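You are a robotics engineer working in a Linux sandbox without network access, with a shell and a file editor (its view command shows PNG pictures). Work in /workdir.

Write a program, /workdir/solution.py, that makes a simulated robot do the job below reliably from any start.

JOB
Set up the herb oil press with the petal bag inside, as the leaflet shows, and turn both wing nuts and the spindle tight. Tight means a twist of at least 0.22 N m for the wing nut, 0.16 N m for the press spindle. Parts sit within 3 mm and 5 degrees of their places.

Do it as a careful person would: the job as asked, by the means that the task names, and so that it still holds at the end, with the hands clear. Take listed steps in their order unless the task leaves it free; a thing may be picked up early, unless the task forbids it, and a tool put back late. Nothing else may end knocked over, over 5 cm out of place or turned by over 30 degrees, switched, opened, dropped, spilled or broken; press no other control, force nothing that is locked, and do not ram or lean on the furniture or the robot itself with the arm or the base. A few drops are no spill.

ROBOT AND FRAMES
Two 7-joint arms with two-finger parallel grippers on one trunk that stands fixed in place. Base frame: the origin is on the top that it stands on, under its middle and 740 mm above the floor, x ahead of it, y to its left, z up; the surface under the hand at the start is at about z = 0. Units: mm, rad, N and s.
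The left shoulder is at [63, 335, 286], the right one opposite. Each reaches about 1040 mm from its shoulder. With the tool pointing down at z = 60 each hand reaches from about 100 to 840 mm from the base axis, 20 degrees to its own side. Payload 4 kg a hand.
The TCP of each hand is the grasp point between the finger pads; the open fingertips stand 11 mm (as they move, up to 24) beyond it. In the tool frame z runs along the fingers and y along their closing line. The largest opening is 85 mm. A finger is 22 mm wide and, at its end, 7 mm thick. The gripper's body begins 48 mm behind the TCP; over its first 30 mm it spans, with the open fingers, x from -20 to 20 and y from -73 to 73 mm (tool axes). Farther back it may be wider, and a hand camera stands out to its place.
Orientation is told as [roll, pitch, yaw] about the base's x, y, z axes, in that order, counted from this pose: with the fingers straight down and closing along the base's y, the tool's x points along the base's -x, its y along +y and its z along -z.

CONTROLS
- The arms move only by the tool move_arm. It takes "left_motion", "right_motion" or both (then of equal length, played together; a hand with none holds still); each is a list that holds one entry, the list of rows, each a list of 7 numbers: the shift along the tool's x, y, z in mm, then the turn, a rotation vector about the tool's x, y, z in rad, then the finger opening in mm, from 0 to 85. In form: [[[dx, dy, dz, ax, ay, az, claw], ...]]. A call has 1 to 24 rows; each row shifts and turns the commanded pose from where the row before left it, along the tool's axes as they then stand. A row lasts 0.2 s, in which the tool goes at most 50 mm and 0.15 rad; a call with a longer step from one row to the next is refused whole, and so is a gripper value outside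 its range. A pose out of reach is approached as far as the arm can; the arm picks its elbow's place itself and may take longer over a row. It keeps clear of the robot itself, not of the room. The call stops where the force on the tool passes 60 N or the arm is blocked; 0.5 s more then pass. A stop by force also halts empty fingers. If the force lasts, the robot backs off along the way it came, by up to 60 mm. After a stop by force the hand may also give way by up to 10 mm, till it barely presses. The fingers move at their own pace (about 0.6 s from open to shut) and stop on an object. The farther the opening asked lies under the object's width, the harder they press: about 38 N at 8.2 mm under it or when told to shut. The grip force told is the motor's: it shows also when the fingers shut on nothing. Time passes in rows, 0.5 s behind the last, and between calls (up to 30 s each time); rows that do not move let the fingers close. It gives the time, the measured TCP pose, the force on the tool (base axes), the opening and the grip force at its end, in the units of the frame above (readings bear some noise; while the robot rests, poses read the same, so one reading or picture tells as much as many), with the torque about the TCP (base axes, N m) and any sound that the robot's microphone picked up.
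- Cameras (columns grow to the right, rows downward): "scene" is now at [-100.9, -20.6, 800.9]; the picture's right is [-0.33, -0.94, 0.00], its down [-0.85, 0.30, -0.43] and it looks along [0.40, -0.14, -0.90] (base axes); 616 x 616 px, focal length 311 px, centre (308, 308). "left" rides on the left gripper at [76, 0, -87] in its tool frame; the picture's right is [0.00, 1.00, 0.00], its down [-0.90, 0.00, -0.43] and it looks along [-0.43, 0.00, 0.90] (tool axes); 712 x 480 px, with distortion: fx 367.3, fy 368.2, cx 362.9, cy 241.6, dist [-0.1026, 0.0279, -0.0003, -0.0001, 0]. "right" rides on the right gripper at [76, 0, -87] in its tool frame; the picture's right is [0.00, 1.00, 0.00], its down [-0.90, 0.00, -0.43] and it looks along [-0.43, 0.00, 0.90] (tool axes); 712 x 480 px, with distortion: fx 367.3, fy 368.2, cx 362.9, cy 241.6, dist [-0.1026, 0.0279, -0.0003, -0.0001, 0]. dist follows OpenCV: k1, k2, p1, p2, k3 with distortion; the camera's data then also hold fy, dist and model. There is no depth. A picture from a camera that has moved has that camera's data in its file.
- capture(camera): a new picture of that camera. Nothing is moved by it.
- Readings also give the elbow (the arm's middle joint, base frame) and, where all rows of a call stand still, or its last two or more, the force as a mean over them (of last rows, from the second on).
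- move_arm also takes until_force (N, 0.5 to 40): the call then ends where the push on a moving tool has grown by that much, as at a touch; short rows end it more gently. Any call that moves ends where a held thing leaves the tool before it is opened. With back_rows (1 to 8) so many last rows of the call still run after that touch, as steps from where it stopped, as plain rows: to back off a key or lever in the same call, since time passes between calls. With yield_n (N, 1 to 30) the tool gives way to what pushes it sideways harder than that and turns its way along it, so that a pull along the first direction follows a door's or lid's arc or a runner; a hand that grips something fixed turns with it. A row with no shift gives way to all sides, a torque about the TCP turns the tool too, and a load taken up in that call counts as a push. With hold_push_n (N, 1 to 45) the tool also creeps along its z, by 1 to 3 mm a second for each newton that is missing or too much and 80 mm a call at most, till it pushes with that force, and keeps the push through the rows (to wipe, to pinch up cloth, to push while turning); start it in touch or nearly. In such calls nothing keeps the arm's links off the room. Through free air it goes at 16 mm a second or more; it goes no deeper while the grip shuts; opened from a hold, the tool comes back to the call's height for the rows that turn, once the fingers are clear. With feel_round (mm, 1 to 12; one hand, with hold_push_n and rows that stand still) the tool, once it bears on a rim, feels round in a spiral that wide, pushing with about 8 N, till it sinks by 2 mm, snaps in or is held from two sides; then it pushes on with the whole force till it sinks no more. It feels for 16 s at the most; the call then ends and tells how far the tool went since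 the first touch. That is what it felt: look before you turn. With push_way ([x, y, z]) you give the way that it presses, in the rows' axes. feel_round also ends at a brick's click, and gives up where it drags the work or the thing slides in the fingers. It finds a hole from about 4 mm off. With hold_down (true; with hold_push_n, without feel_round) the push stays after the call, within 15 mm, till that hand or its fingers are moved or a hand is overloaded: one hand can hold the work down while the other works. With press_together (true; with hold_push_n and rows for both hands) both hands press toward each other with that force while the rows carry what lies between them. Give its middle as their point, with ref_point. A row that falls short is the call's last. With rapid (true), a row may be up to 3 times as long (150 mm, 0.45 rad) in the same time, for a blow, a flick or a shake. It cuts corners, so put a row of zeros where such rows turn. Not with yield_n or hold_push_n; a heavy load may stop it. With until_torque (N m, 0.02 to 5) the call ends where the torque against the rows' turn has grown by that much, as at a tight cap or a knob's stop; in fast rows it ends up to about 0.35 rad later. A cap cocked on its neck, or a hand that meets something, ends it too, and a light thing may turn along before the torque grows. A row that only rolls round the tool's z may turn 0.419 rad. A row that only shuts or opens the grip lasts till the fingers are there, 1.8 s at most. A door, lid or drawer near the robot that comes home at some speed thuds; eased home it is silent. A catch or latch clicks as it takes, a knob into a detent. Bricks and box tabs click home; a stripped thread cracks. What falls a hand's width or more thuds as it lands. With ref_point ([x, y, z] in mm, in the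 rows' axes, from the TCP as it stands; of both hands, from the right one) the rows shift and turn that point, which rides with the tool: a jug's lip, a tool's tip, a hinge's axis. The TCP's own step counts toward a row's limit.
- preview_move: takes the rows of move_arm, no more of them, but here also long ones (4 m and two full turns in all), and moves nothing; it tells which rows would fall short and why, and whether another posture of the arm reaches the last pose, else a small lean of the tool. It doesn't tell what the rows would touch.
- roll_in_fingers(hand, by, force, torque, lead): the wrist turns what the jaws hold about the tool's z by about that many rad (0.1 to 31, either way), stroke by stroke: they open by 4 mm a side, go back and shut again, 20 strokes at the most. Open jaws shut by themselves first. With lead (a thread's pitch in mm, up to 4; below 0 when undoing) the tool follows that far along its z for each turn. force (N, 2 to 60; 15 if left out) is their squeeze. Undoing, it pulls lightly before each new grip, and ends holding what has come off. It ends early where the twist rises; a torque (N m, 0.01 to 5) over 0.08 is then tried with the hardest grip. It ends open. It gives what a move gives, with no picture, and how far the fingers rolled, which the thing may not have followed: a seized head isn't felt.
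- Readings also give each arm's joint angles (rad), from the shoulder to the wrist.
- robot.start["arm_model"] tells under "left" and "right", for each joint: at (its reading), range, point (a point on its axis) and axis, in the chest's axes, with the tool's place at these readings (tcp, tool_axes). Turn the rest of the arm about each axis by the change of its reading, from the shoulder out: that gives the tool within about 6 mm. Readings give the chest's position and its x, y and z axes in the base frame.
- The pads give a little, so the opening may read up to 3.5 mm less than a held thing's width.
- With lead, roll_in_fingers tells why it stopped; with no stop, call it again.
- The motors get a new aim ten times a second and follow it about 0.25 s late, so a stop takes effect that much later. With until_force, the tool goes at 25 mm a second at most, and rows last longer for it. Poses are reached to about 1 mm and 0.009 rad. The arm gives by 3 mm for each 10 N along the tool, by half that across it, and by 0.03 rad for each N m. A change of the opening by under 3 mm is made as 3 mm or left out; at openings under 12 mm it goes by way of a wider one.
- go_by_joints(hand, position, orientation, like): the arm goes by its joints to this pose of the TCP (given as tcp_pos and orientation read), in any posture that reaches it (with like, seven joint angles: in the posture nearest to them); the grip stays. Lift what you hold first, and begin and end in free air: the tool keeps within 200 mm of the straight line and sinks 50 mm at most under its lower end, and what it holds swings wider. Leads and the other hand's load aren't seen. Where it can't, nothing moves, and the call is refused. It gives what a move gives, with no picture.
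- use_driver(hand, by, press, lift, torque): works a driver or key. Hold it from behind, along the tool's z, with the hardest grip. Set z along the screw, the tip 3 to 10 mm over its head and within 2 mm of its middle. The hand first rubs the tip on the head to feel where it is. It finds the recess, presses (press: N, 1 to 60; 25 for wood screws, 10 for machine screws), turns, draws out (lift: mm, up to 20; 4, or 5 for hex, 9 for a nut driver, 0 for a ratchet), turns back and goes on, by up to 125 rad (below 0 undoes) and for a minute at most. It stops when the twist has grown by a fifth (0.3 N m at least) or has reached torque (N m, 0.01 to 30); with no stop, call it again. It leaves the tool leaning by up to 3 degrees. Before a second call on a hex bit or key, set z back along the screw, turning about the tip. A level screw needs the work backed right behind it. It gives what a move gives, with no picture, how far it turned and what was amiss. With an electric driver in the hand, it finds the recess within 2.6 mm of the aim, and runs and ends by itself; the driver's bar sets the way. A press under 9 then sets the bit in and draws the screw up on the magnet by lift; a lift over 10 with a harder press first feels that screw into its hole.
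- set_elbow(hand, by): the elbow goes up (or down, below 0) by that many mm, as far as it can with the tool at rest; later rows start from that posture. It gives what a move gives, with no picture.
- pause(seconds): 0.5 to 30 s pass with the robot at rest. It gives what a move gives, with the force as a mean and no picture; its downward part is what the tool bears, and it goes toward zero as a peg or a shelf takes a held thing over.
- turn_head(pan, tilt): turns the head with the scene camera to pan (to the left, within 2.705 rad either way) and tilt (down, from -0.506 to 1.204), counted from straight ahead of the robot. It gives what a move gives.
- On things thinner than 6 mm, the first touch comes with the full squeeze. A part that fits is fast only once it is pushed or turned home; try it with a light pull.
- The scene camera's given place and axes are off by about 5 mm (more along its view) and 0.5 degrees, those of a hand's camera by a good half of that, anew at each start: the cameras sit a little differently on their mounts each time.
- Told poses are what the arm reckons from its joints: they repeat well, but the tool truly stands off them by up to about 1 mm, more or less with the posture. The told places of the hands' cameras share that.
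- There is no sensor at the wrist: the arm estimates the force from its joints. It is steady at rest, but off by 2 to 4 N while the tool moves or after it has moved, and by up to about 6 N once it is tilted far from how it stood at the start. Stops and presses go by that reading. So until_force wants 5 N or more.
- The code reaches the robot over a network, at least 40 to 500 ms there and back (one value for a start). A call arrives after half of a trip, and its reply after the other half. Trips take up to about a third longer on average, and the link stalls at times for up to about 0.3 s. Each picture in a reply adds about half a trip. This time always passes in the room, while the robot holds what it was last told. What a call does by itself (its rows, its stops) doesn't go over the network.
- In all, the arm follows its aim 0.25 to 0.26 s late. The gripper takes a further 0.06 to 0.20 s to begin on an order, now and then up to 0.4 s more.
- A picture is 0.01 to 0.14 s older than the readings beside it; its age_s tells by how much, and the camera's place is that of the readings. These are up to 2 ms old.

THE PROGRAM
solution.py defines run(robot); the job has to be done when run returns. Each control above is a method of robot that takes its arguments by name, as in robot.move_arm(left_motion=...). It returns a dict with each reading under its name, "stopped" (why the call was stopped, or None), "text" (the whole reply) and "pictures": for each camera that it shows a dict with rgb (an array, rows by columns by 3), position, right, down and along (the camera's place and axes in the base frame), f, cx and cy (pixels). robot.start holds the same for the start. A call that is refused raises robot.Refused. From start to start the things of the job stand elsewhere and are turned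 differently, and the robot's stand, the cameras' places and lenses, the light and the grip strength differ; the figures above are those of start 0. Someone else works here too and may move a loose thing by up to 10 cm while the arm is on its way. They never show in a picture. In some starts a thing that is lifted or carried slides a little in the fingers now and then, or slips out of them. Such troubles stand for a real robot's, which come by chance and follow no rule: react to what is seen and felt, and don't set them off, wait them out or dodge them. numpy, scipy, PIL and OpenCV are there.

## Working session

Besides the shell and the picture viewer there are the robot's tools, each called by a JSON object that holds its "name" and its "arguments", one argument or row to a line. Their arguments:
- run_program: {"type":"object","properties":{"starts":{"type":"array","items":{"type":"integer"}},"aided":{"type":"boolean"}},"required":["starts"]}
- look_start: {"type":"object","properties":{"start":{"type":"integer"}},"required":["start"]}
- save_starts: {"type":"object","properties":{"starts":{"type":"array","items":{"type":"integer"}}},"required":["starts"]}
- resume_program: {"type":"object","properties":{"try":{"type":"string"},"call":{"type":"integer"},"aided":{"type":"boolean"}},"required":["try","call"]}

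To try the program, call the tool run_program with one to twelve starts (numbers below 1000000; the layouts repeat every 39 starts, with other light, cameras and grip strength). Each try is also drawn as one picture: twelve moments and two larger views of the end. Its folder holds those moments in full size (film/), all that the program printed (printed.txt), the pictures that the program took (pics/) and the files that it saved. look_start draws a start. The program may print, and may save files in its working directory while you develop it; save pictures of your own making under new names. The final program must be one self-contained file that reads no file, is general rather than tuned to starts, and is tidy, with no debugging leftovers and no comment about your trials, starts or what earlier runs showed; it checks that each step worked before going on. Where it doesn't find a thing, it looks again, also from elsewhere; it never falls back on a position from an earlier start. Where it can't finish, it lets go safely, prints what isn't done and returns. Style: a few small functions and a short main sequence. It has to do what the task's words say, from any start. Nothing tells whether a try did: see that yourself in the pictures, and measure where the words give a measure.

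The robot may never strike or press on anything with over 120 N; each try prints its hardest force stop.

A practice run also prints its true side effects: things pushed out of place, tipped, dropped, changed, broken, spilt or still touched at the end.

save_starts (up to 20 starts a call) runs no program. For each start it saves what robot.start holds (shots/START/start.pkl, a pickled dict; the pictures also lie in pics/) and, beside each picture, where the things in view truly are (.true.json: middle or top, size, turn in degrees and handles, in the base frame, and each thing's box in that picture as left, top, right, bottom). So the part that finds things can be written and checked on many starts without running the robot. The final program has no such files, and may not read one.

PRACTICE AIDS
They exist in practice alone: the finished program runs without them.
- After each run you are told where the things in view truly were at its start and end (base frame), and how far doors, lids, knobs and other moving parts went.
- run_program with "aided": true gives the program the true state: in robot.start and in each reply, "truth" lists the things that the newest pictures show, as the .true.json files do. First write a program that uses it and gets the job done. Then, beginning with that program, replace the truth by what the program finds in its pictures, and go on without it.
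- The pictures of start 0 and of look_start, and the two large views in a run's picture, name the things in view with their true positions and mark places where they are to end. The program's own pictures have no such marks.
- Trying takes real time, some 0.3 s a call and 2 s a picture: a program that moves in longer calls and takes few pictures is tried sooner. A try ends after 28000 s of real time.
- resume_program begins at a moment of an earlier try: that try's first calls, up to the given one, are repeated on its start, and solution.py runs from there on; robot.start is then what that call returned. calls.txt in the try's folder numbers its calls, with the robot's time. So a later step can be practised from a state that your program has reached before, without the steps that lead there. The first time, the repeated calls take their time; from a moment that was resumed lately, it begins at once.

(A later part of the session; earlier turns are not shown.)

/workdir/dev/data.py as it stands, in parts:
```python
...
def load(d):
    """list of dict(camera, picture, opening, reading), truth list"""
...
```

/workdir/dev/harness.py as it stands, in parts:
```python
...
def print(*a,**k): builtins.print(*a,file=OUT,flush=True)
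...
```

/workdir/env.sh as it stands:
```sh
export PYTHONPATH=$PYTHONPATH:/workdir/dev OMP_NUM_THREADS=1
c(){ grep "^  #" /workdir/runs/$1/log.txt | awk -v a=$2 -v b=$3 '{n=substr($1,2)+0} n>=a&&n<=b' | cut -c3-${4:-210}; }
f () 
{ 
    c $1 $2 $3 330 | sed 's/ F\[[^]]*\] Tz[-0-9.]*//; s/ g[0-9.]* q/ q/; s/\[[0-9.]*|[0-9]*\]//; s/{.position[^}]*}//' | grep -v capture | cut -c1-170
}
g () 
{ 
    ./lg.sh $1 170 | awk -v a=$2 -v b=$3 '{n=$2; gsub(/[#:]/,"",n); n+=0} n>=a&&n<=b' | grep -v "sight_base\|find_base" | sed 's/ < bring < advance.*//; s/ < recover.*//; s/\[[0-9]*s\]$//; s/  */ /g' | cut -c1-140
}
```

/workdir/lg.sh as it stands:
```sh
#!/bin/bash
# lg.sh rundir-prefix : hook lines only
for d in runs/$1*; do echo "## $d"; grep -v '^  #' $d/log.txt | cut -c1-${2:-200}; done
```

{"name": "run_program", "arguments": {
  "starts": [8007,8008,8009,8010,8011,8012,8013,8014,8015,8016,8017,8018]
}}

```text
start 8007: the program ran to its end; ended at 1067 s after 512 calls; force stops 0; side effects: none; picture: runs/053_start8007/film.png
truly, at the start (base frame, mm): press base middle [238.0, -48.0, 70.0], turned -90.0 degrees; drip dish middle [210.0, 194.0, 22.0], turned -90.0 degrees; perforated cylinder middle [221.0, 294.0, 41.0], turned -90.0 degrees; petal bag middle [376.0, 166.0, 27.0], turned 5.0 degrees; wooden piston middle [321.0, 317.0, 32.0], turned 83.0 degrees; crossbar middle [334.0, -378.0, 23.0], turned -170.0 degrees; spacer sleeve middle [395.0, -200.0, 34.0], turned -32.0 degrees; spacer sleeve middle [279.0, -223.0, 34.0], turned -92.0 degrees; wing nut middle [191.0, -295.0, 21.0], turned -2.0 degrees; wing nut middle [419.0, -291.0, 13.0], turned -39.0 degrees; press spindle middle [319.0, -252.0, 25.0], turned -94.0 degrees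; press leaflet middle [528.0, -48.0, 133.0], turned -90.0 degrees; dish board middle [271.0, 234.0, 5.0], turned -90.0 degrees; screw board middle [276.0, -298.0, 19.0], turned -92.0 degrees
truly, at the end (base frame, mm): press base middle [238.0, -48.0, 70.0], turned -90.0 degrees; drip dish middle [239.0, -48.0, 25.0], turned -16.0 degrees; perforated cylinder middle [239.0, -48.0, 48.0], turned -127.0 degrees; wooden piston middle [238.0, -48.0, 81.0], turned 21.0 degrees; crossbar middle [239.0, -47.0, 117.0], turned -90.0 degrees; spacer sleeve middle [238.0, -118.0, 85.0], turned 16.0 degrees; spacer sleeve middle [238.0, 21.0, 85.0], turned -57.0 degrees; wing nut middle [238.0, -118.0, 136.0], turned -91.0 degrees; wing nut middle [238.0, 22.0, 136.0], turned 35.0 degrees; press spindle middle [239.0, -47.0, 147.0], turned 42.0 degrees; desk fan plug middle [636.0, 660.0, 290.0], turned -90.0 degrees
The press is set up; both wing nuts and the spindle are tight.

start 8008: the program ran to its end; ended at 1272 s after 652 calls; force stops 0; side effects: none; picture: runs/053_start8008/film.png
truly, at the start (base frame, mm): press base middle [238.0, -148.0, 70.0], turned -90.0 degrees; drip dish middle [180.0, 112.0, 22.0], turned -98.0 degrees; perforated cylinder middle [203.0, 210.0, 41.0], turned -98.0 degrees; petal bag middle [289.0, 36.0, 27.0], turned -173.0 degrees; wooden piston middle [393.0, 133.0, 29.0], turned 126.0 degrees; crossbar middle [273.0, -508.0, 24.0], turned 0.0 degrees; spacer sleeve middle [198.0, -353.0, 34.0], turned -90.0 degrees; spacer sleeve middle [322.0, -400.0, 34.0], turned 62.0 degrees; wing nut middle [305.0, -313.0, 18.0], turned 16.0 degrees; wing nut middle [314.0, -438.0, 18.0], turned -7.0 degrees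; press spindle middle [397.0, -430.0, 25.0], turned -112.0 degrees; press leaflet middle [523.0, -139.0, 133.0], turned -90.0 degrees; screw board middle [273.0, -428.0, 19.0], turned -90.0 degrees; dish board middle [245.0, 144.0, 5.0], turned -98.0 degrees
truly, at the end (base frame, mm): press base middle [238.0, -148.0, 70.0], turned -90.0 degrees; drip dish middle [237.0, -148.0, 25.0], turned -51.0 degrees; perforated cylinder middle [237.0, -148.0, 48.0], turned -40.0 degrees; wooden piston middle [237.0, -148.0, 81.0], turned 75.0 degrees; crossbar middle [237.0, -149.0, 117.0], turned 90.0 degrees; spacer sleeve middle [238.0, -79.0, 85.0], turned -135.0 degrees; spacer sleeve middle [238.0, -218.0, 85.0], turned 102.0 degrees; wing nut middle [238.0, -218.0, 136.0], turned 180.0 degrees; wing nut middle [238.0, -78.0, 136.0], turned 152.0 degrees; press spindle middle [237.0, -149.0, 147.0], turned 165.0 degrees; desk fan plug middle [636.0, 560.0, 290.0], turned -90.0 degrees; desk fan cord middle [371.0, 603.0, 171.0]; press leaflet middle [523.0, -139.0, 133.0], turned -90.0 degrees
The press is set up; both wing nuts and the spindle are tight.

start 8009: the program ran to its end; ended at 1276 s after 489 calls; force stops 0; side effects: none; picture: runs/053_start8009/film.png
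truly, at the start (base frame, mm): press base middle [238.0, -148.0, 70.0], turned -90.0 degrees; drip dish middle [191.0, 100.0, 22.0], turned -85.0 degrees; perforated cylinder middle [194.0, 201.0, 41.0], turned -85.0 degrees; petal bag middle [370.0, 48.0, 27.0], turned -73.0 degrees; wooden piston middle [311.0, 153.0, 32.0], turned 7.0 degrees; crossbar middle [273.0, -508.0, 24.0], turned 0.0 degrees; spacer sleeve middle [288.0, -298.0, 25.0], turned 82.0 degrees; spacer sleeve middle [399.0, -322.0, 34.0], turned 113.0 degrees; wing nut middle [387.0, -458.0, 18.0], turned -3.0 degrees; wing nut middle [387.0, -391.0, 18.0], turned 71.0 degrees; press spindle middle [328.0, -347.0, 25.0], turned 19.0 degrees; press leaflet middle [527.0, -136.0, 133.0], turned -89.0 degrees; screw board middle [273.0, -428.0, 19.0], turned -90.0 degrees
truly, at the end (base frame, mm): press base middle [238.0, -148.0, 70.0], turned -90.0 degrees; drip dish middle [238.0, -148.0, 25.0], turned -44.0 degrees; perforated cylinder middle [239.0, -147.0, 48.0], turned -26.0 degrees; wooden piston middle [238.0, -148.0, 81.0], turned -14.0 degrees; crossbar middle [239.0, -147.0, 117.0], turned 90.0 degrees; spacer sleeve middle [238.0, -78.0, 85.0], turned 115.0 degrees; spacer sleeve middle [238.0, -218.0, 85.0], turned 138.0 degrees; wing nut middle [239.0, -78.0, 136.0], turned -24.0 degrees; wing nut middle [238.0, -218.0, 136.0], turned 148.0 degrees; press spindle middle [239.0, -147.0, 147.0], turned 25.0 degrees; desk fan plug middle [636.0, 560.0, 290.0], turned -90.0 degrees; desk fan cord middle [371.0, 603.0, 171.0]; press leaflet middle [527.0, -136.0, 133.0], turned -89.0 degrees
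The press is set up; both wing nuts and the spindle are tight.

start 8010: the program ran to its end; ended at 1203 s after 587 calls; force stops 0; side effects: none; picture: runs/053_start8010/film.png
truly, at the start (base frame, mm): press base middle [238.0, -148.0, 70.0], turned -90.0 degrees; drip dish middle [185.0, 98.0, 22.0], turned -99.0 degrees; perforated cylinder middle [211.0, 195.0, 41.0], turned -99.0 degrees; petal bag middle [309.0, 27.0, 27.0], turned 87.0 degrees; wooden piston middle [319.0, 223.0, 32.0], turned 64.0 degrees; crossbar middle [273.0, -508.0, 24.0], turned 0.0 degrees; spacer sleeve middle [375.0, -339.0, 34.0], turned -3.0 degrees; spacer sleeve middle [320.0, -332.0, 34.0], turned -37.0 degrees; wing nut middle [273.0, -428.0, 21.0], turned 0.0 degrees; press spindle middle [335.0, -430.0, 25.0], turned 148.0 degrees; press leaflet middle [529.0, -100.0, 133.0], turned -89.0 degrees; screw board middle [273.0, -428.0, 19.0], turned -90.0 degrees
truly, at the end (base frame, mm): press base middle [238.0, -148.0, 70.0], turned -90.0 degrees; drip dish middle [238.0, -149.0, 25.0], turned -84.0 degrees; perforated cylinder middle [238.0, -149.0, 48.0], turned -43.0 degrees; wooden piston middle [237.0, -148.0, 81.0], turned 17.0 degrees; crossbar middle [238.0, -148.0, 117.0], turned 90.0 degrees; spacer sleeve middle [238.0, -218.0, 85.0], turned 38.0 degrees; spacer sleeve middle [238.0, -79.0, 85.0], turned 21.0 degrees; wing nut middle [237.0, -78.0, 136.0], turned -62.0 degrees; wing nut middle [238.0, -218.0, 136.0], turned 13.0 degrees; press spindle middle [238.0, -148.0, 147.0], turned -21.0 degrees; desk fan plug middle [636.0, 560.0, 290.0], turned -90.0 degrees; desk fan cord middle [371.0, 603.0, 171.0]; press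 leaflet middle [529.0, -100.0, 133.0], turned -89.0 degrees
The press is set up; both wing nuts and the spindle are tight.

start 8011: the program ran to its end; ended at 1345 s after 595 calls; force stops 0; side effects: none; picture: runs/053_start8011/film.png
truly, at the start (base frame, mm): press base middle [238.0, -148.0, 70.0], turned -90.0 degrees; drip dish middle [185.0, 88.0, 22.0], turned -81.0 degrees; perforated cylinder middle [180.0, 188.0, 41.0], turned -81.0 degrees; petal bag middle [388.0, 144.0, 23.0], turned 60.0 degrees; wooden piston middle [310.0, 254.0, 32.0], turned -170.0 degrees; crossbar middle [351.0, -539.0, 16.0], turned 84.0 degrees; spacer sleeve middle [323.0, -339.0, 34.0], turned 100.0 degrees; spacer sleeve middle [289.0, -398.0, 34.0], turned -172.0 degrees; wing nut middle [250.0, -467.0, 18.0], turned 63.0 degrees; press spindle middle [358.0, -388.0, 51.0], turned 180.0 degrees; press leaflet middle [530.0, -109.0, 133.0], turned -90.0 degrees; dish board middle [238.0, 137.0, 5.0], turned -81.0 degrees; screw board middle [273.0, -428.0, 19.0], turned -90.0 degrees
truly, at the end (base frame, mm): press base middle [238.0, -148.0, 70.0], turned -90.0 degrees; drip dish middle [239.0, -149.0, 25.0], turned -64.0 degrees; perforated cylinder middle [238.0, -149.0, 48.0], turned 9.0 degrees; wooden piston middle [238.0, -148.0, 81.0], turned 134.0 degrees; crossbar middle [238.0, -148.0, 117.0], turned 89.0 degrees; spacer sleeve middle [239.0, -78.0, 85.0], turned 135.0 degrees; spacer sleeve middle [238.0, -219.0, 85.0], turned -127.0 degrees; wing nut middle [238.0, -218.0, 136.0], turned -103.0 degrees; wing nut middle [238.0, -78.0, 136.0], turned -132.0 degrees; press spindle middle [238.0, -148.0, 147.0], turned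 -28.0 degrees; desk fan plug middle [636.0, 560.0, 290.0], turned -90.0 degrees; desk fan cord middle [371.0, 603.0, 171.0]; press leaflet middle [530.0, -109.0, 133.0], turned -90.0 degrees
The press is set up; both wing nuts and the spindle are tight.

start 8012: the program ran to its end; ended at 1219 s after 547 calls; force stops 0; side effects: none; picture: runs/053_start8012/film.png
truly, at the start (base frame, mm): press base middle [238.0, -98.0, 70.0], turned -90.0 degrees; drip dish middle [194.0, 138.0, 22.0], turned -93.0 degrees; perforated cylinder middle [209.0, 237.0, 41.0], turned -93.0 degrees; petal bag middle [367.0, 204.0, 27.0], turned 90.0 degrees; wooden piston middle [333.0, 289.0, 32.0], turned -51.0 degrees; crossbar middle [273.0, -458.0, 24.0], turned 0.0 degrees; spacer sleeve middle [282.0, -381.0, 34.0], turned 160.0 degrees; spacer sleeve middle [315.0, -223.0, 9.0], turned -180.0 degrees; wing nut middle [188.0, -378.0, 21.0], turned 0.0 degrees; wing nut middle [302.0, -295.0, 18.0], turned 149.0 degrees; press spindle middle [411.0, -387.0, 21.0], turned 5.0 degrees; press leaflet middle [529.0, -39.0, 133.0], turned -88.0 degrees; dish board middle [256.0, 174.0, 5.0], turned -93.0 degrees; screw board middle [273.0, -378.0, 19.0], turned -90.0 degrees
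truly, at the end (base frame, mm): press base middle [238.0, -98.0, 70.0], turned -90.0 degrees; drip dish middle [238.0, -99.0, 25.0], turned -30.0 degrees; perforated cylinder middle [239.0, -99.0, 48.0], turned -139.0 degrees; wooden piston middle [238.0, -98.0, 81.0], turned -109.0 degrees; crossbar middle [239.0, -99.0, 117.0], turned 90.0 degrees; spacer sleeve middle [238.0, -169.0, 85.0], turned -154.0 degrees; spacer sleeve middle [238.0, -28.0, 85.0], turned 45.0 degrees; wing nut middle [238.0, -168.0, 136.0], turned -100.0 degrees; wing nut middle [238.0, -28.0, 136.0], turned -24.0 degrees; press spindle middle [239.0, -99.0, 147.0], turned -101.0 degrees; desk fan plug middle [636.0, 610.0, 290.0], turned -90.0 degrees; desk fan cord middle [371.0, 653.0, 171.0]
The press is set up; both wing nuts and the spindle are tight.

start 8013: the program ran to its end; ended at 1390 s after 628 calls; force stops 0; side effects: none; picture: runs/053_start8013/film.png
truly, at the start (base frame, mm): press base middle [238.0, -148.0, 70.0], turned -90.0 degrees; drip dish middle [200.0, 92.0, 22.0], turned -82.0 degrees; perforated cylinder middle [403.0, 155.0, 38.0], turned -118.0 degrees; petal bag middle [299.0, 247.0, 27.0], turned 68.0 degrees; wooden piston middle [380.0, 41.0, 32.0], turned -178.0 degrees; crossbar middle [306.0, -510.0, 23.0], turned 78.0 degrees; spacer sleeve middle [368.0, -430.0, 34.0], turned -63.0 degrees; spacer sleeve middle [376.0, -533.0, 34.0], turned 95.0 degrees; wing nut middle [416.0, -472.0, 9.0], turned -13.0 degrees; press spindle middle [355.0, -352.0, 25.0], turned 64.0 degrees; press leaflet middle [534.0, -163.0, 133.0], turned -90.0 degrees; dish board middle [253.0, 141.0, 5.0], turned -82.0 degrees; screw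 board middle [269.0, -429.0, 19.0], turned -86.0 degrees
truly, at the end (base frame, mm): press base middle [238.0, -148.0, 70.0], turned -90.0 degrees; drip dish middle [239.0, -148.0, 25.0], turned -36.0 degrees; perforated cylinder middle [238.0, -148.0, 48.0], turned -173.0 degrees; wooden piston middle [237.0, -148.0, 81.0], turned -176.0 degrees; crossbar middle [239.0, -149.0, 117.0], turned -90.0 degrees; spacer sleeve middle [238.0, -218.0, 85.0], turned -7.0 degrees; spacer sleeve middle [238.0, -79.0, 85.0], turned 178.0 degrees; wing nut middle [238.0, -218.0, 136.0], turned -92.0 degrees; wing nut middle [238.0, -78.0, 136.0], turned 108.0 degrees; press spindle middle [239.0, -149.0, 147.0], turned -146.0 degrees; desk fan plug middle [636.0, 560.0, 290.0], turned -90.0 degrees; desk fan cord middle [371.0, 603.0, 171.0]; press leaflet middle [534.0, -163.0, 133.0], turned -90.0 degrees
The press is set up; both wing nuts and the spindle are tight.

start 8014: the program ran to its end; ended at 1053 s after 472 calls; force stops 0; side effects: none; picture: runs/053_start8014/film.png
truly, at the start (base frame, mm): press base middle [238.0, -148.0, 70.0], turned -90.0 degrees; drip dish middle [213.0, 92.0, 22.0], turned -90.0 degrees; perforated cylinder middle [403.0, 240.0, 38.0], turned 57.0 degrees; petal bag middle [385.0, 0.0, 23.0], turned -121.0 degrees; wooden piston middle [315.0, 247.0, 32.0], turned 178.0 degrees; crossbar middle [273.0, -508.0, 24.0], turned 0.0 degrees; spacer sleeve middle [331.0, -434.0, 34.0], turned 89.0 degrees; spacer sleeve middle [407.0, -377.0, 34.0], turned -173.0 degrees; wing nut middle [273.0, -428.0, 21.0], turned 0.0 degrees; press spindle middle [357.0, -312.0, 21.0], turned 42.0 degrees; press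 leaflet middle [533.0, -134.0, 133.0], turned -90.0 degrees; dish board middle [273.0, 132.0, 5.0], turned -90.0 degrees; screw board middle [273.0, -428.0, 19.0], turned -90.0 degrees
truly, at the end (base frame, mm): press base middle [238.0, -148.0, 70.0], turned -90.0 degrees; drip dish middle [238.0, -147.0, 25.0], turned -34.0 degrees; perforated cylinder middle [238.0, -148.0, 48.0], turned -29.0 degrees; wooden piston middle [237.0, -149.0, 81.0], turned 133.0 degrees; crossbar middle [237.0, -147.0, 117.0], turned 90.0 degrees; spacer sleeve middle [238.0, -217.0, 85.0], turned 144.0 degrees; spacer sleeve middle [238.0, -78.0, 85.0], turned -128.0 degrees; wing nut middle [238.0, -78.0, 136.0], turned -63.0 degrees; wing nut middle [238.0, -218.0, 136.0], turned 14.0 degrees; press spindle middle [237.0, -147.0, 147.0], turned 125.0 degrees; desk fan plug middle [636.0, 560.0, 290.0], turned -90.0 degrees; desk fan cord middle [371.0, 603.0, 171.0]; press leaflet middle [533.0, -134.0, 133.0], turned -90.0 degrees
The press is set up; both wing nuts and the spindle are tight.

start 8015: the program ran to its end; ended at 1439 s after 617 calls; force stops 0; side effects: none; picture: runs/053_start8015/film.png
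truly, at the start (base frame, mm): press base middle [238.0, -148.0, 70.0], turned -90.0 degrees; drip dish middle [198.0, 67.0, 22.0], turned -82.0 degrees; perforated cylinder middle [401.0, 130.0, 38.0], turned 116.0 degrees; petal bag middle [300.0, 114.0, 27.0], turned -160.0 degrees; wooden piston middle [328.0, 225.0, 32.0], turned 2.0 degrees; crossbar middle [273.0, -508.0, 24.0], turned 0.0 degrees; spacer sleeve middle [198.0, -353.0, 34.0], turned -90.0 degrees; spacer sleeve middle [395.0, -377.0, 34.0], turned 122.0 degrees; wing nut middle [392.0, -448.0, 18.0], turned 58.0 degrees; wing nut middle [323.0, -391.0, 18.0], turned 56.0 degrees; press spindle middle [316.0, -312.0, 21.0], turned 120.0 degrees; press leaflet middle [526.0, -151.0, 133.0], turned -89.0 degrees; screw board middle [273.0, -428.0, 19.0], turned -90.0 degrees
truly, at the end (base frame, mm): press base middle [238.0, -148.0, 70.0], turned -90.0 degrees; drip dish middle [238.0, -149.0, 25.0], turned -45.0 degrees; perforated cylinder middle [238.0, -149.0, 48.0], turned 63.0 degrees; wooden piston middle [237.0, -148.0, 81.0], turned -34.0 degrees; crossbar middle [238.0, -148.0, 117.0], turned 90.0 degrees; spacer sleeve middle [238.0, -79.0, 85.0], turned -143.0 degrees; spacer sleeve middle [237.0, -218.0, 85.0], turned 169.0 degrees; wing nut middle [238.0, -218.0, 136.0], turned 147.0 degrees; wing nut middle [237.0, -78.0, 136.0], turned -106.0 degrees; press spindle middle [238.0, -148.0, 147.0], turned -13.0 degrees; desk fan plug middle [636.0, 560.0, 290.0], turned -90.0 degrees; desk fan cord middle [371.0, 603.0, 171.0]; press leaflet middle [526.0, -151.0, 133.0], turned -89.0 degrees
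The press is set up; both wing nuts and the spindle are tight.

start 8016: the program ran to its end; ended at 1247 s after 631 calls; force stops 0; side effects: none; picture: runs/053_start8016/film.png
truly, at the start (base frame, mm): press base middle [238.0, -148.0, 70.0], turned -90.0 degrees; drip dish middle [177.0, 88.0, 22.0], turned -93.0 degrees; perforated cylinder middle [193.0, 187.0, 41.0], turned -93.0 degrees; petal bag middle [345.0, 135.0, 27.0], turned -30.0 degrees; wooden piston middle [328.0, 221.0, 32.0], turned 33.0 degrees; crossbar middle [268.0, -508.0, 24.0], turned 0.0 degrees; spacer sleeve middle [349.0, -312.0, 34.0], turned -56.0 degrees; spacer sleeve middle [306.0, -282.0, 9.0], turned -7.0 degrees; wing nut middle [303.0, -554.0, 11.0], turned -170.0 degrees; press spindle middle [299.0, -399.0, 25.0], turned 96.0 degrees; press leaflet middle [520.0, -66.0, 133.0], turned -90.0 degrees; screw board middle [268.0, -428.0, 19.0], turned -90.0 degrees
truly, at the end (base frame, mm): press base middle [238.0, -148.0, 70.0], turned -90.0 degrees; drip dish middle [239.0, -149.0, 25.0], turned -47.0 degrees; perforated cylinder middle [238.0, -149.0, 48.0], turned -34.0 degrees; wooden piston middle [238.0, -149.0, 81.0], turned -14.0 degrees; crossbar middle [239.0, -148.0, 117.0], turned 90.0 degrees; spacer sleeve middle [239.0, -218.0, 85.0], turned -36.0 degrees; spacer sleeve middle [237.0, -78.0, 85.0], turned 58.0 degrees; wing nut middle [238.0, -218.0, 136.0], turned -89.0 degrees; wing nut middle [238.0, -78.0, 136.0], turned -133.0 degrees; press spindle middle [239.0, -148.0, 147.0], turned -32.0 degrees; desk fan plug middle [636.0, 560.0, 290.0], turned -90.0 degrees; desk fan cord middle [371.0, 603.0, 171.0]
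The press is set up; both wing nuts and the spindle are tight.

start 8017: the program ran to its end; ended at 1178 s after 453 calls; force stops 0; side effects: none; picture: runs/053_start8017/film.png
truly, at the start (base frame, mm): press base middle [238.0, -148.0, 70.0], turned -90.0 degrees; drip dish middle [199.0, 80.0, 22.0], turned -80.0 degrees; perforated cylinder middle [263.0, 264.0, 39.0], turned -90.0 degrees; petal bag middle [327.0, 185.0, 27.0], turned 83.0 degrees; wooden piston middle [354.0, 14.0, 30.0], turned 165.0 degrees; crossbar middle [349.0, -548.0, 13.0], turned 178.0 degrees; spacer sleeve middle [370.0, -446.0, 34.0], turned -152.0 degrees; spacer sleeve middle [333.0, -449.0, 34.0], turned 19.0 degrees; wing nut middle [362.0, -324.0, 18.0], turned -7.0 degrees; press spindle middle [360.0, -380.0, 51.0], turned 178.0 degrees; press leaflet middle [528.0, -148.0, 133.0], turned -90.0 degrees; screw board middle [274.0, -417.0, 19.0], turned -92.0 degrees
truly, at the end (base frame, mm): press base middle [238.0, -148.0, 70.0], turned -90.0 degrees; drip dish middle [238.0, -148.0, 25.0], turned -35.0 degrees; perforated cylinder middle [238.0, -148.0, 48.0], turned -11.0 degrees; wooden piston middle [237.0, -148.0, 81.0], turned 149.0 degrees; crossbar middle [237.0, -149.0, 117.0], turned -90.0 degrees; spacer sleeve middle [238.0, -78.0, 85.0], turned -83.0 degrees; spacer sleeve middle [238.0, -218.0, 85.0], turned 78.0 degrees; wing nut middle [238.0, -218.0, 136.0], turned -85.0 degrees; wing nut middle [238.0, -78.0, 136.0], turned 155.0 degrees; press spindle middle [237.0, -148.0, 147.0], turned -129.0 degrees; desk fan plug middle [636.0, 560.0, 290.0], turned -90.0 degrees; desk fan cord middle [371.0, 603.0, 171.0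]; press leaflet middle [528.0, -148.0, 133.0], turned -90.0 degrees
The press is set up; both wing nuts and the spindle are tight.

start 8018: the program ran to its end; ended at 1410 s after 611 calls; force stops 0; side effects: none; picture: runs/053_start8018/film.png
truly, at the start (base frame, mm): press base middle [238.0, -48.0, 70.0], turned -90.0 degrees; drip dish middle [198.0, 194.0, 22.0], turned -91.0 degrees; perforated cylinder middle [209.0, 294.0, 41.0], turned -91.0 degrees; petal bag middle [368.0, 79.0, 23.0], turned 52.0 degrees; wooden piston middle [338.0, 281.0, 32.0], turned -174.0 degrees; crossbar middle [378.0, -435.0, 16.0], turned -156.0 degrees; spacer sleeve middle [388.0, -183.0, 9.0], turned 179.0 degrees; spacer sleeve middle [311.0, -182.0, 9.0], turned 0.0 degrees; wing nut middle [300.0, -330.0, 18.0], turned -89.0 degrees; wing nut middle [320.0, -248.0, 18.0], turned 78.0 degrees; press spindle middle [349.0, -351.0, 25.0], turned 179.0 degrees; press leaflet middle [528.0, -48.0, 133.0], turned -90.0 degrees; screw board middle [273.0, -328.0, 19.0], turned -90.0 degrees; dish board middle [258.0, 233.0, 5.0], turned -91.0 degrees
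truly, at the end (base frame, mm): press base middle [238.0, -48.0, 70.0], turned -90.0 degrees; drip dish middle [239.0, -48.0, 25.0], turned -18.0 degrees; perforated cylinder middle [238.0, -48.0, 48.0], turned -47.0 degrees; wooden piston middle [238.0, -47.0, 81.0], turned 129.0 degrees; crossbar middle [238.0, -49.0, 117.0], turned -90.0 degrees; spacer sleeve middle [239.0, -118.0, 85.0], turned -23.0 degrees; spacer sleeve middle [238.0, 22.0, 85.0], turned 29.0 degrees; wing nut middle [238.0, 22.0, 136.0], turned -93.0 degrees; wing nut middle [238.0, -118.0, 136.0], turned -141.0 degrees; press spindle middle [238.0, -49.0, 147.0], turned -5.0 degrees; desk fan plug middle [636.0, 660.0, 290.0], turned -90.0 degrees
The press is set up; both wing nuts and the spindle are tight.
```

```bash
cd /workdir && . ./env.sh; cmp solution.py final_v19.py && echo same; ls runs/053_start8008 | head; ls runs/053_start8008/film | head -20 | paste -sd' '; ls runs/053_start8008/pics | sed -n 20,26p | paste -sd' '; sed -n 300,303p runs/053_start8008/calls.txt; cat dev/caps.py | head -20; cat runs/053_start8008/pics/$(ls runs/053_start8008/pics | grep json | sed -n 40p) | head -c 600
```

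```text
same
calls.txt
film
film.png
pics
printed.txt
solution.py
00_0s.png 01_39s.png 02_77s.png 03_150s.png 04_212s.png 05_304s.png 06_428s.png 07_593s.png 08_774s.png 09_952s.png 10_1112s.png 11_1272s.png
033_left.png 051_right.json 051_right.png 053_right.json 053_right.png 056_right.json 056_right.png
300 530.4 s move_arm
301 535.1 s move_arm
302 540.2 s move_arm
303 542.0 s move_arm
"""caps.py RUN a b: capture calls of an unhooked run with the tool's place"""
import sys,glob,json,numpy as np
d='runs/'+sys.argv[1]; a,b=map(int,sys.argv[2:4]); L=[l.split() for l in open(d+'/calls.txt')]; caps=[l for l in L if len(l)>3 and l[3]=='capture']
fs=sorted([f for f in glob.glob(d+'/pics/*.json') if '/000_' not in f and 'true' not in f],key=lambda f:int(f.split('/')[-1].split('_')[0]))
T=np.array([[0,1,0],[-.9,0,-.43],[-.43,0,.9]]).T; out=[]
for c,f in zip(caps,fs):
    if a<=int(c[0])<=b:
        j=json.load(open(f)); R=np.c_[j['right'],j['down'],j['along']]@np.linalg.inv(T); p=(np.array(j['position'])-R@[76,0,-87]).round().astype(int)
        out.append(f"{c[0]}{f.split('_')[-1][0]}({p[0]},{p[1]},{p[2]})")
print(' '.join(out))
{"position": [271.9, -424.6, 195.6], "right": [-0.4623, 0.8867, -0.0055], "down": [0.8433, 0.4415, 0.3066], "along": [0.2744, 0.1371, -0.9518], "f": 367.3, "cx": 362.9, "cy": 241.6, "fy": 368.2, "dist": [-0.1026, 0.0279, -0.0003, -0.0001, 0], "model": "radial", "age_s": 0.03}
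```

View /workdir/runs/053_start8008/film.png

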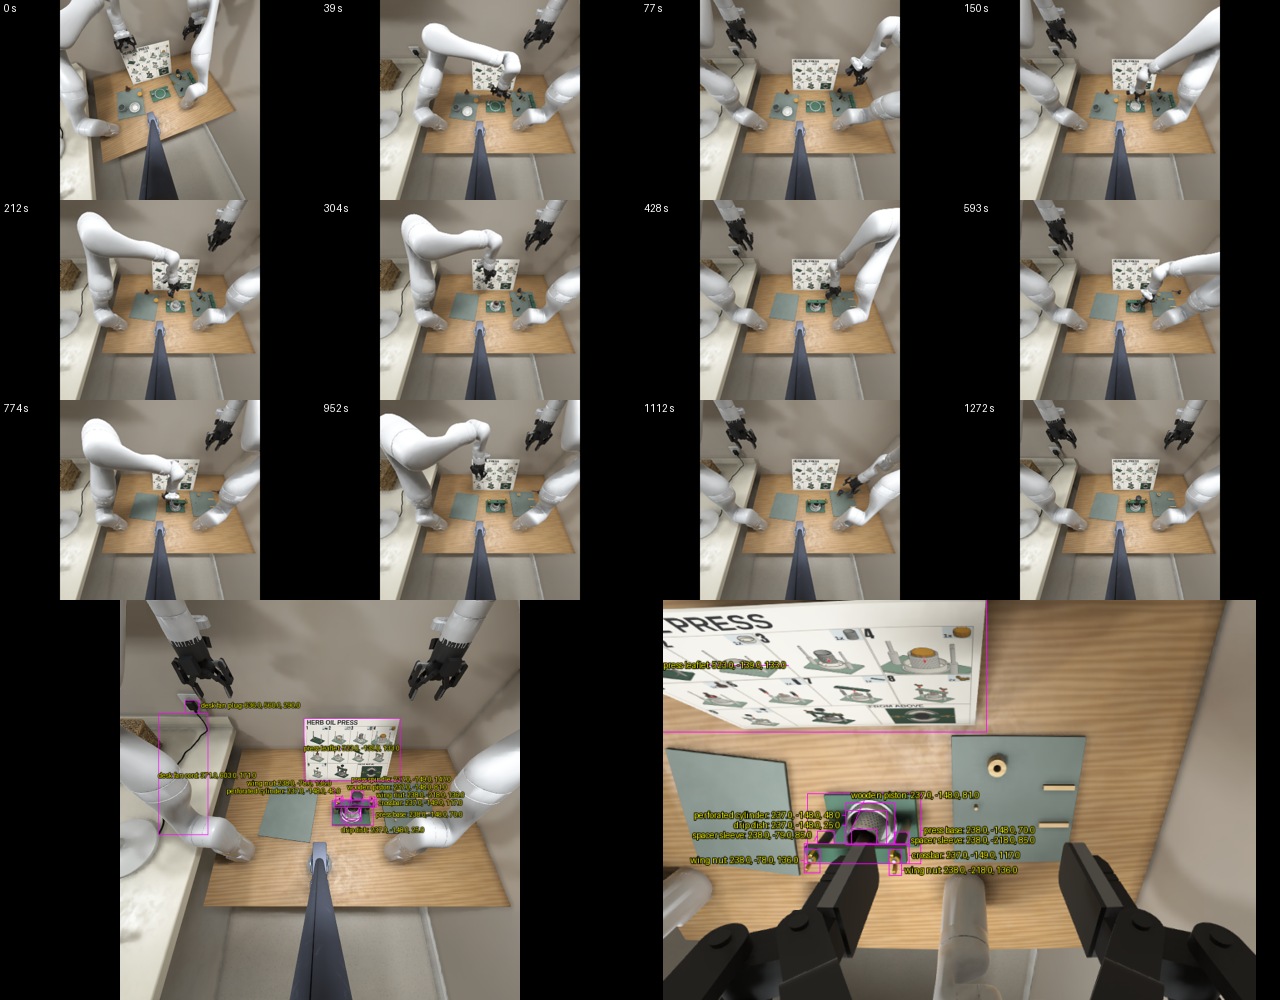

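```bash
cd /workdir && . ./env.sh && cat > dev/recov.py <<'E'
import sys,glob,json,numpy as np,cv2
T=np.array([[0,1,0],[-.9,0,-.43],[-.43,0,.9]]).T; tiles=[]
for d in sorted(glob.glob('runs/053_*')):
    L=[l.split() for l in open(d+'/calls.txt')]; caps=[l for l in L if len(l)>3 and l[3]=='capture']
    fs=sorted([f for f in glob.glob(d+'/pics/*.json') if '/000_' not in f and 'true' not in f],key=lambda f:int(f.split('/')[-1].split('_')[0]))
    P=[]
    for f in fs:
        j=json.load(open(f)); R=np.c_[j['right'],j['down'],j['along']]@np.linalg.inv(T); P.append((np.array(j['position'])-R@[76,0,-87],R))
    hits=[i for i,(p,R) in enumerate(P) if abs(p[2]-260)<4 and abs(p[0]-238)<25 and R[2,2]<-.99 and not (abs(P[i-1][0][2]-260)<4)]
    print(d[-4:],[(int(caps[i-1][0]),int(caps[i][0]),P[i-1][0].round().astype(int).tolist()) for i in hits],'rolls',sum(len(l)>3 and l[3]=='roll_in_fingers' for l in L))
    for i in hits:
        im=cv2.resize(cv2.imread(fs[i-1][:-4]+'png'),(356,240)); cv2.putText(im,f'{d[-4:]} #{caps[i-1][0]}',(4,16),0,.55,(0,255,255),2); tiles.append(im)
while len(tiles)%4: tiles.append(0*tiles[0])
cv2.imwrite('v/a.png',np.vstack([np.hstack(tiles[i:i+4]) for i in range(0,len(tiles),4)]))
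E
python dev/recov.py
```

```text
8007 [] rolls 2
8008 [(540, 546, [400, -431, 107])] rolls 2
8009 [] rolls 2
8010 [(69, 75, [215, 65, 89])] rolls 2
8011 [(238, 252, [348, -570, 75]), (381, 392, [297, -480, 67])] rolls 2
8012 [] rolls 2
8013 [(82, 88, [282, -147, 94])] rolls 2
8014 [] rolls 2
8015 [(81, 87, [282, -151, 97])] rolls 2
8016 [(70, 82, [217, 69, 90])] rolls 2
8017 [] rolls 2
8018 [] rolls 2
```

View /workdir/v/a.png

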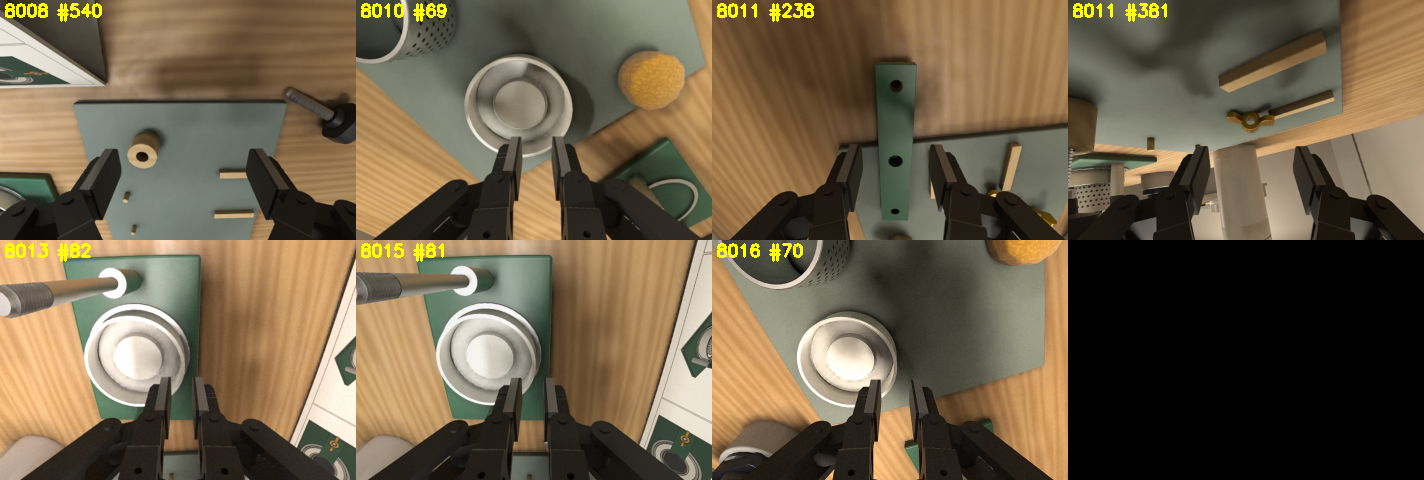

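```bash
cd /workdir && . ./env.sh && for s in "8010 69 76" "8016 70 83" "8011 238 253" "8011 381 393" "8013 80 89" "8008 536 547"; do set -- $s; echo "== $s"; awk -v a=$2 -v b=$3 '$1>=a&&$1<=b{printf "%s:%s(%.1f) ",$1,substr($4,1,3),$2-t} {t=$2}' runs/053_start$1/calls.txt; echo; python dev/caps.py 053_start$1 $(($2-6)) $(($3+45)) | cut -c1-520; done
```

```text
== 8010 69 76
69:cap(0.1) 70:mov(1.3) 71:mov(0.9) 72:mov(1.1) 73:mov(1.5) 74:mov(2.9) 75:cap(0.2) 76:mov(4.5) 
64r(216,88,102) 69r(215,65,89) 75r(240,-150,259) 77r(239,-149,259) 85l(244,109,312) 90l(346,88,313) 95l(312,187,312) 105l(161,66,312) 110l(250,13,313) 115l(250,118,313) 119r(277,-467,312) 121r(380,-449,312)
== 8016 70 83
70:cap(0.1) 71:mov(2.6) 72:mov(0.8) 73:mov(0.7) 74:mov(1.2) 75:mov(1.5) 76:mov(0.7) 77:mov(0.8) 78:mov(1.1) 79:mov(1.0) 80:mov(1.3) 81:mov(3.4) 82:cap(0.0) 83:mov(4.3) 
65r(209,76,95) 70r(217,69,90) 82r(238,-150,258) 84r(239,-149,258) 93l(232,106,312) 98l(334,83,313) 103l(304,183,313) 109l(251,19,313) 114l(250,122,313) 118r(273,-467,312) 120r(377,-450,312) 122r(309,-370,312) 124r(213,69,104) 126r(221,65,99)
== 8011 238 253
238:cap(0.3) 239:mov(2.8) 240:mov(1.0) 241:mov(0.9) 242:mov(1.2) 243:mov(1.6) 244:set(1.3) 245:mov(1.7) 246:mov(2.0) 247:mov(0.9) 248:mov(1.2) 249:mov(1.4) 250:mov(1.5) 251:mov(3.0) 252:cap(0.2) 253:mov(4.6) 
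234r(372,-431,170) 236r(378,-550,143) 238r(348,-570,75) 252r(239,-150,260) 254r(238,-149,258) 258l(334,98,313) 263l(299,197,312) 268r(279,-468,312) 270r(381,-447,312) 272r(313,-368,311) 275r(318,-536,312) 277r(423,-533,312) 279r(368,-443,312) 281r(364,-518,200) 285r(355,-592,146) 288r(352,-575,73) 297r(240,-149,191)
== 8011 381 393
381:cap(0.4) 382:mov(3.3) 383:mov(1.0) 384:mov(1.3) 385:mov(1.5) 386:mov(0.9) 387:mov(1.0) 388:mov(1.3) 389:mov(1.2) 390:mov(1.4) 391:mov(3.9) 392:cap(0.2) 393:mov(4.6) 
376r(259,-467,65) 379r(257,-467,66) 381r(297,-480,67) 392r(240,-150,258) 394r(240,-150,259) 398l(333,98,313) 403l(299,196,312) 408r(278,-466,313) 410r(382,-447,311) 412r(313,-369,312) 415r(213,-497,312) 417r(315,-502,311) 419r(268,-409,311) 421r(274,-474,61) 426r(267,-477,62) 429r(291,-481,72) 438r(450,-456,57)
== 8013 80 89
80:mov(1.0) 81:mov(1.2) 82:cap(0.1) 83:mov(1.1) 84:mov(0.8) 85:mov(1.0) 86:mov(1.4) 87:mov(3.7) 88:cap(0.1) 89:mov(4.3) 
75r(283,-145,83) 82r(282,-147,94) 88r(240,-146,259) 90r(240,-145,258) 99l(247,120,313) 104l(351,103,312) 109l(312,201,312) 114r(292,-207,311) 116r(328,-108,312) 118r(225,-127,312) 121r(277,-466,312) 123r(379,-447,312) 125r(310,-367,311) 130l(409,155,122)
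== 8008 536 547
536:set(1.9) 537:mov(1.0) 538:cap(0.1) 539:mov(4.4) 540:cap(0.1) 541:mov(2.4) 542:mov(0.8) 543:mov(0.8) 544:mov(1.3) 545:mov(2.5) 546:cap(0.1) 547:mov(4.3) 
531r(345,-383,70) 535r(363,-394,70) 538r(391,-427,108) 540r(400,-431,107) 546r(236,-149,259) 548r(235,-148,259) 552l(339,107,312) 557l(302,203,312) 562r(275,-467,312) 564r(378,-446,312) 568r(309,-368,311) 571r(356,-473,312) 573r(457,-447,311) 575r(384,-373,313) 577r(356,-399,70) 579r(350,-379,70) 581r(404,-587,99) 585r(404,-575,99) 588r(385,-617,85)
```

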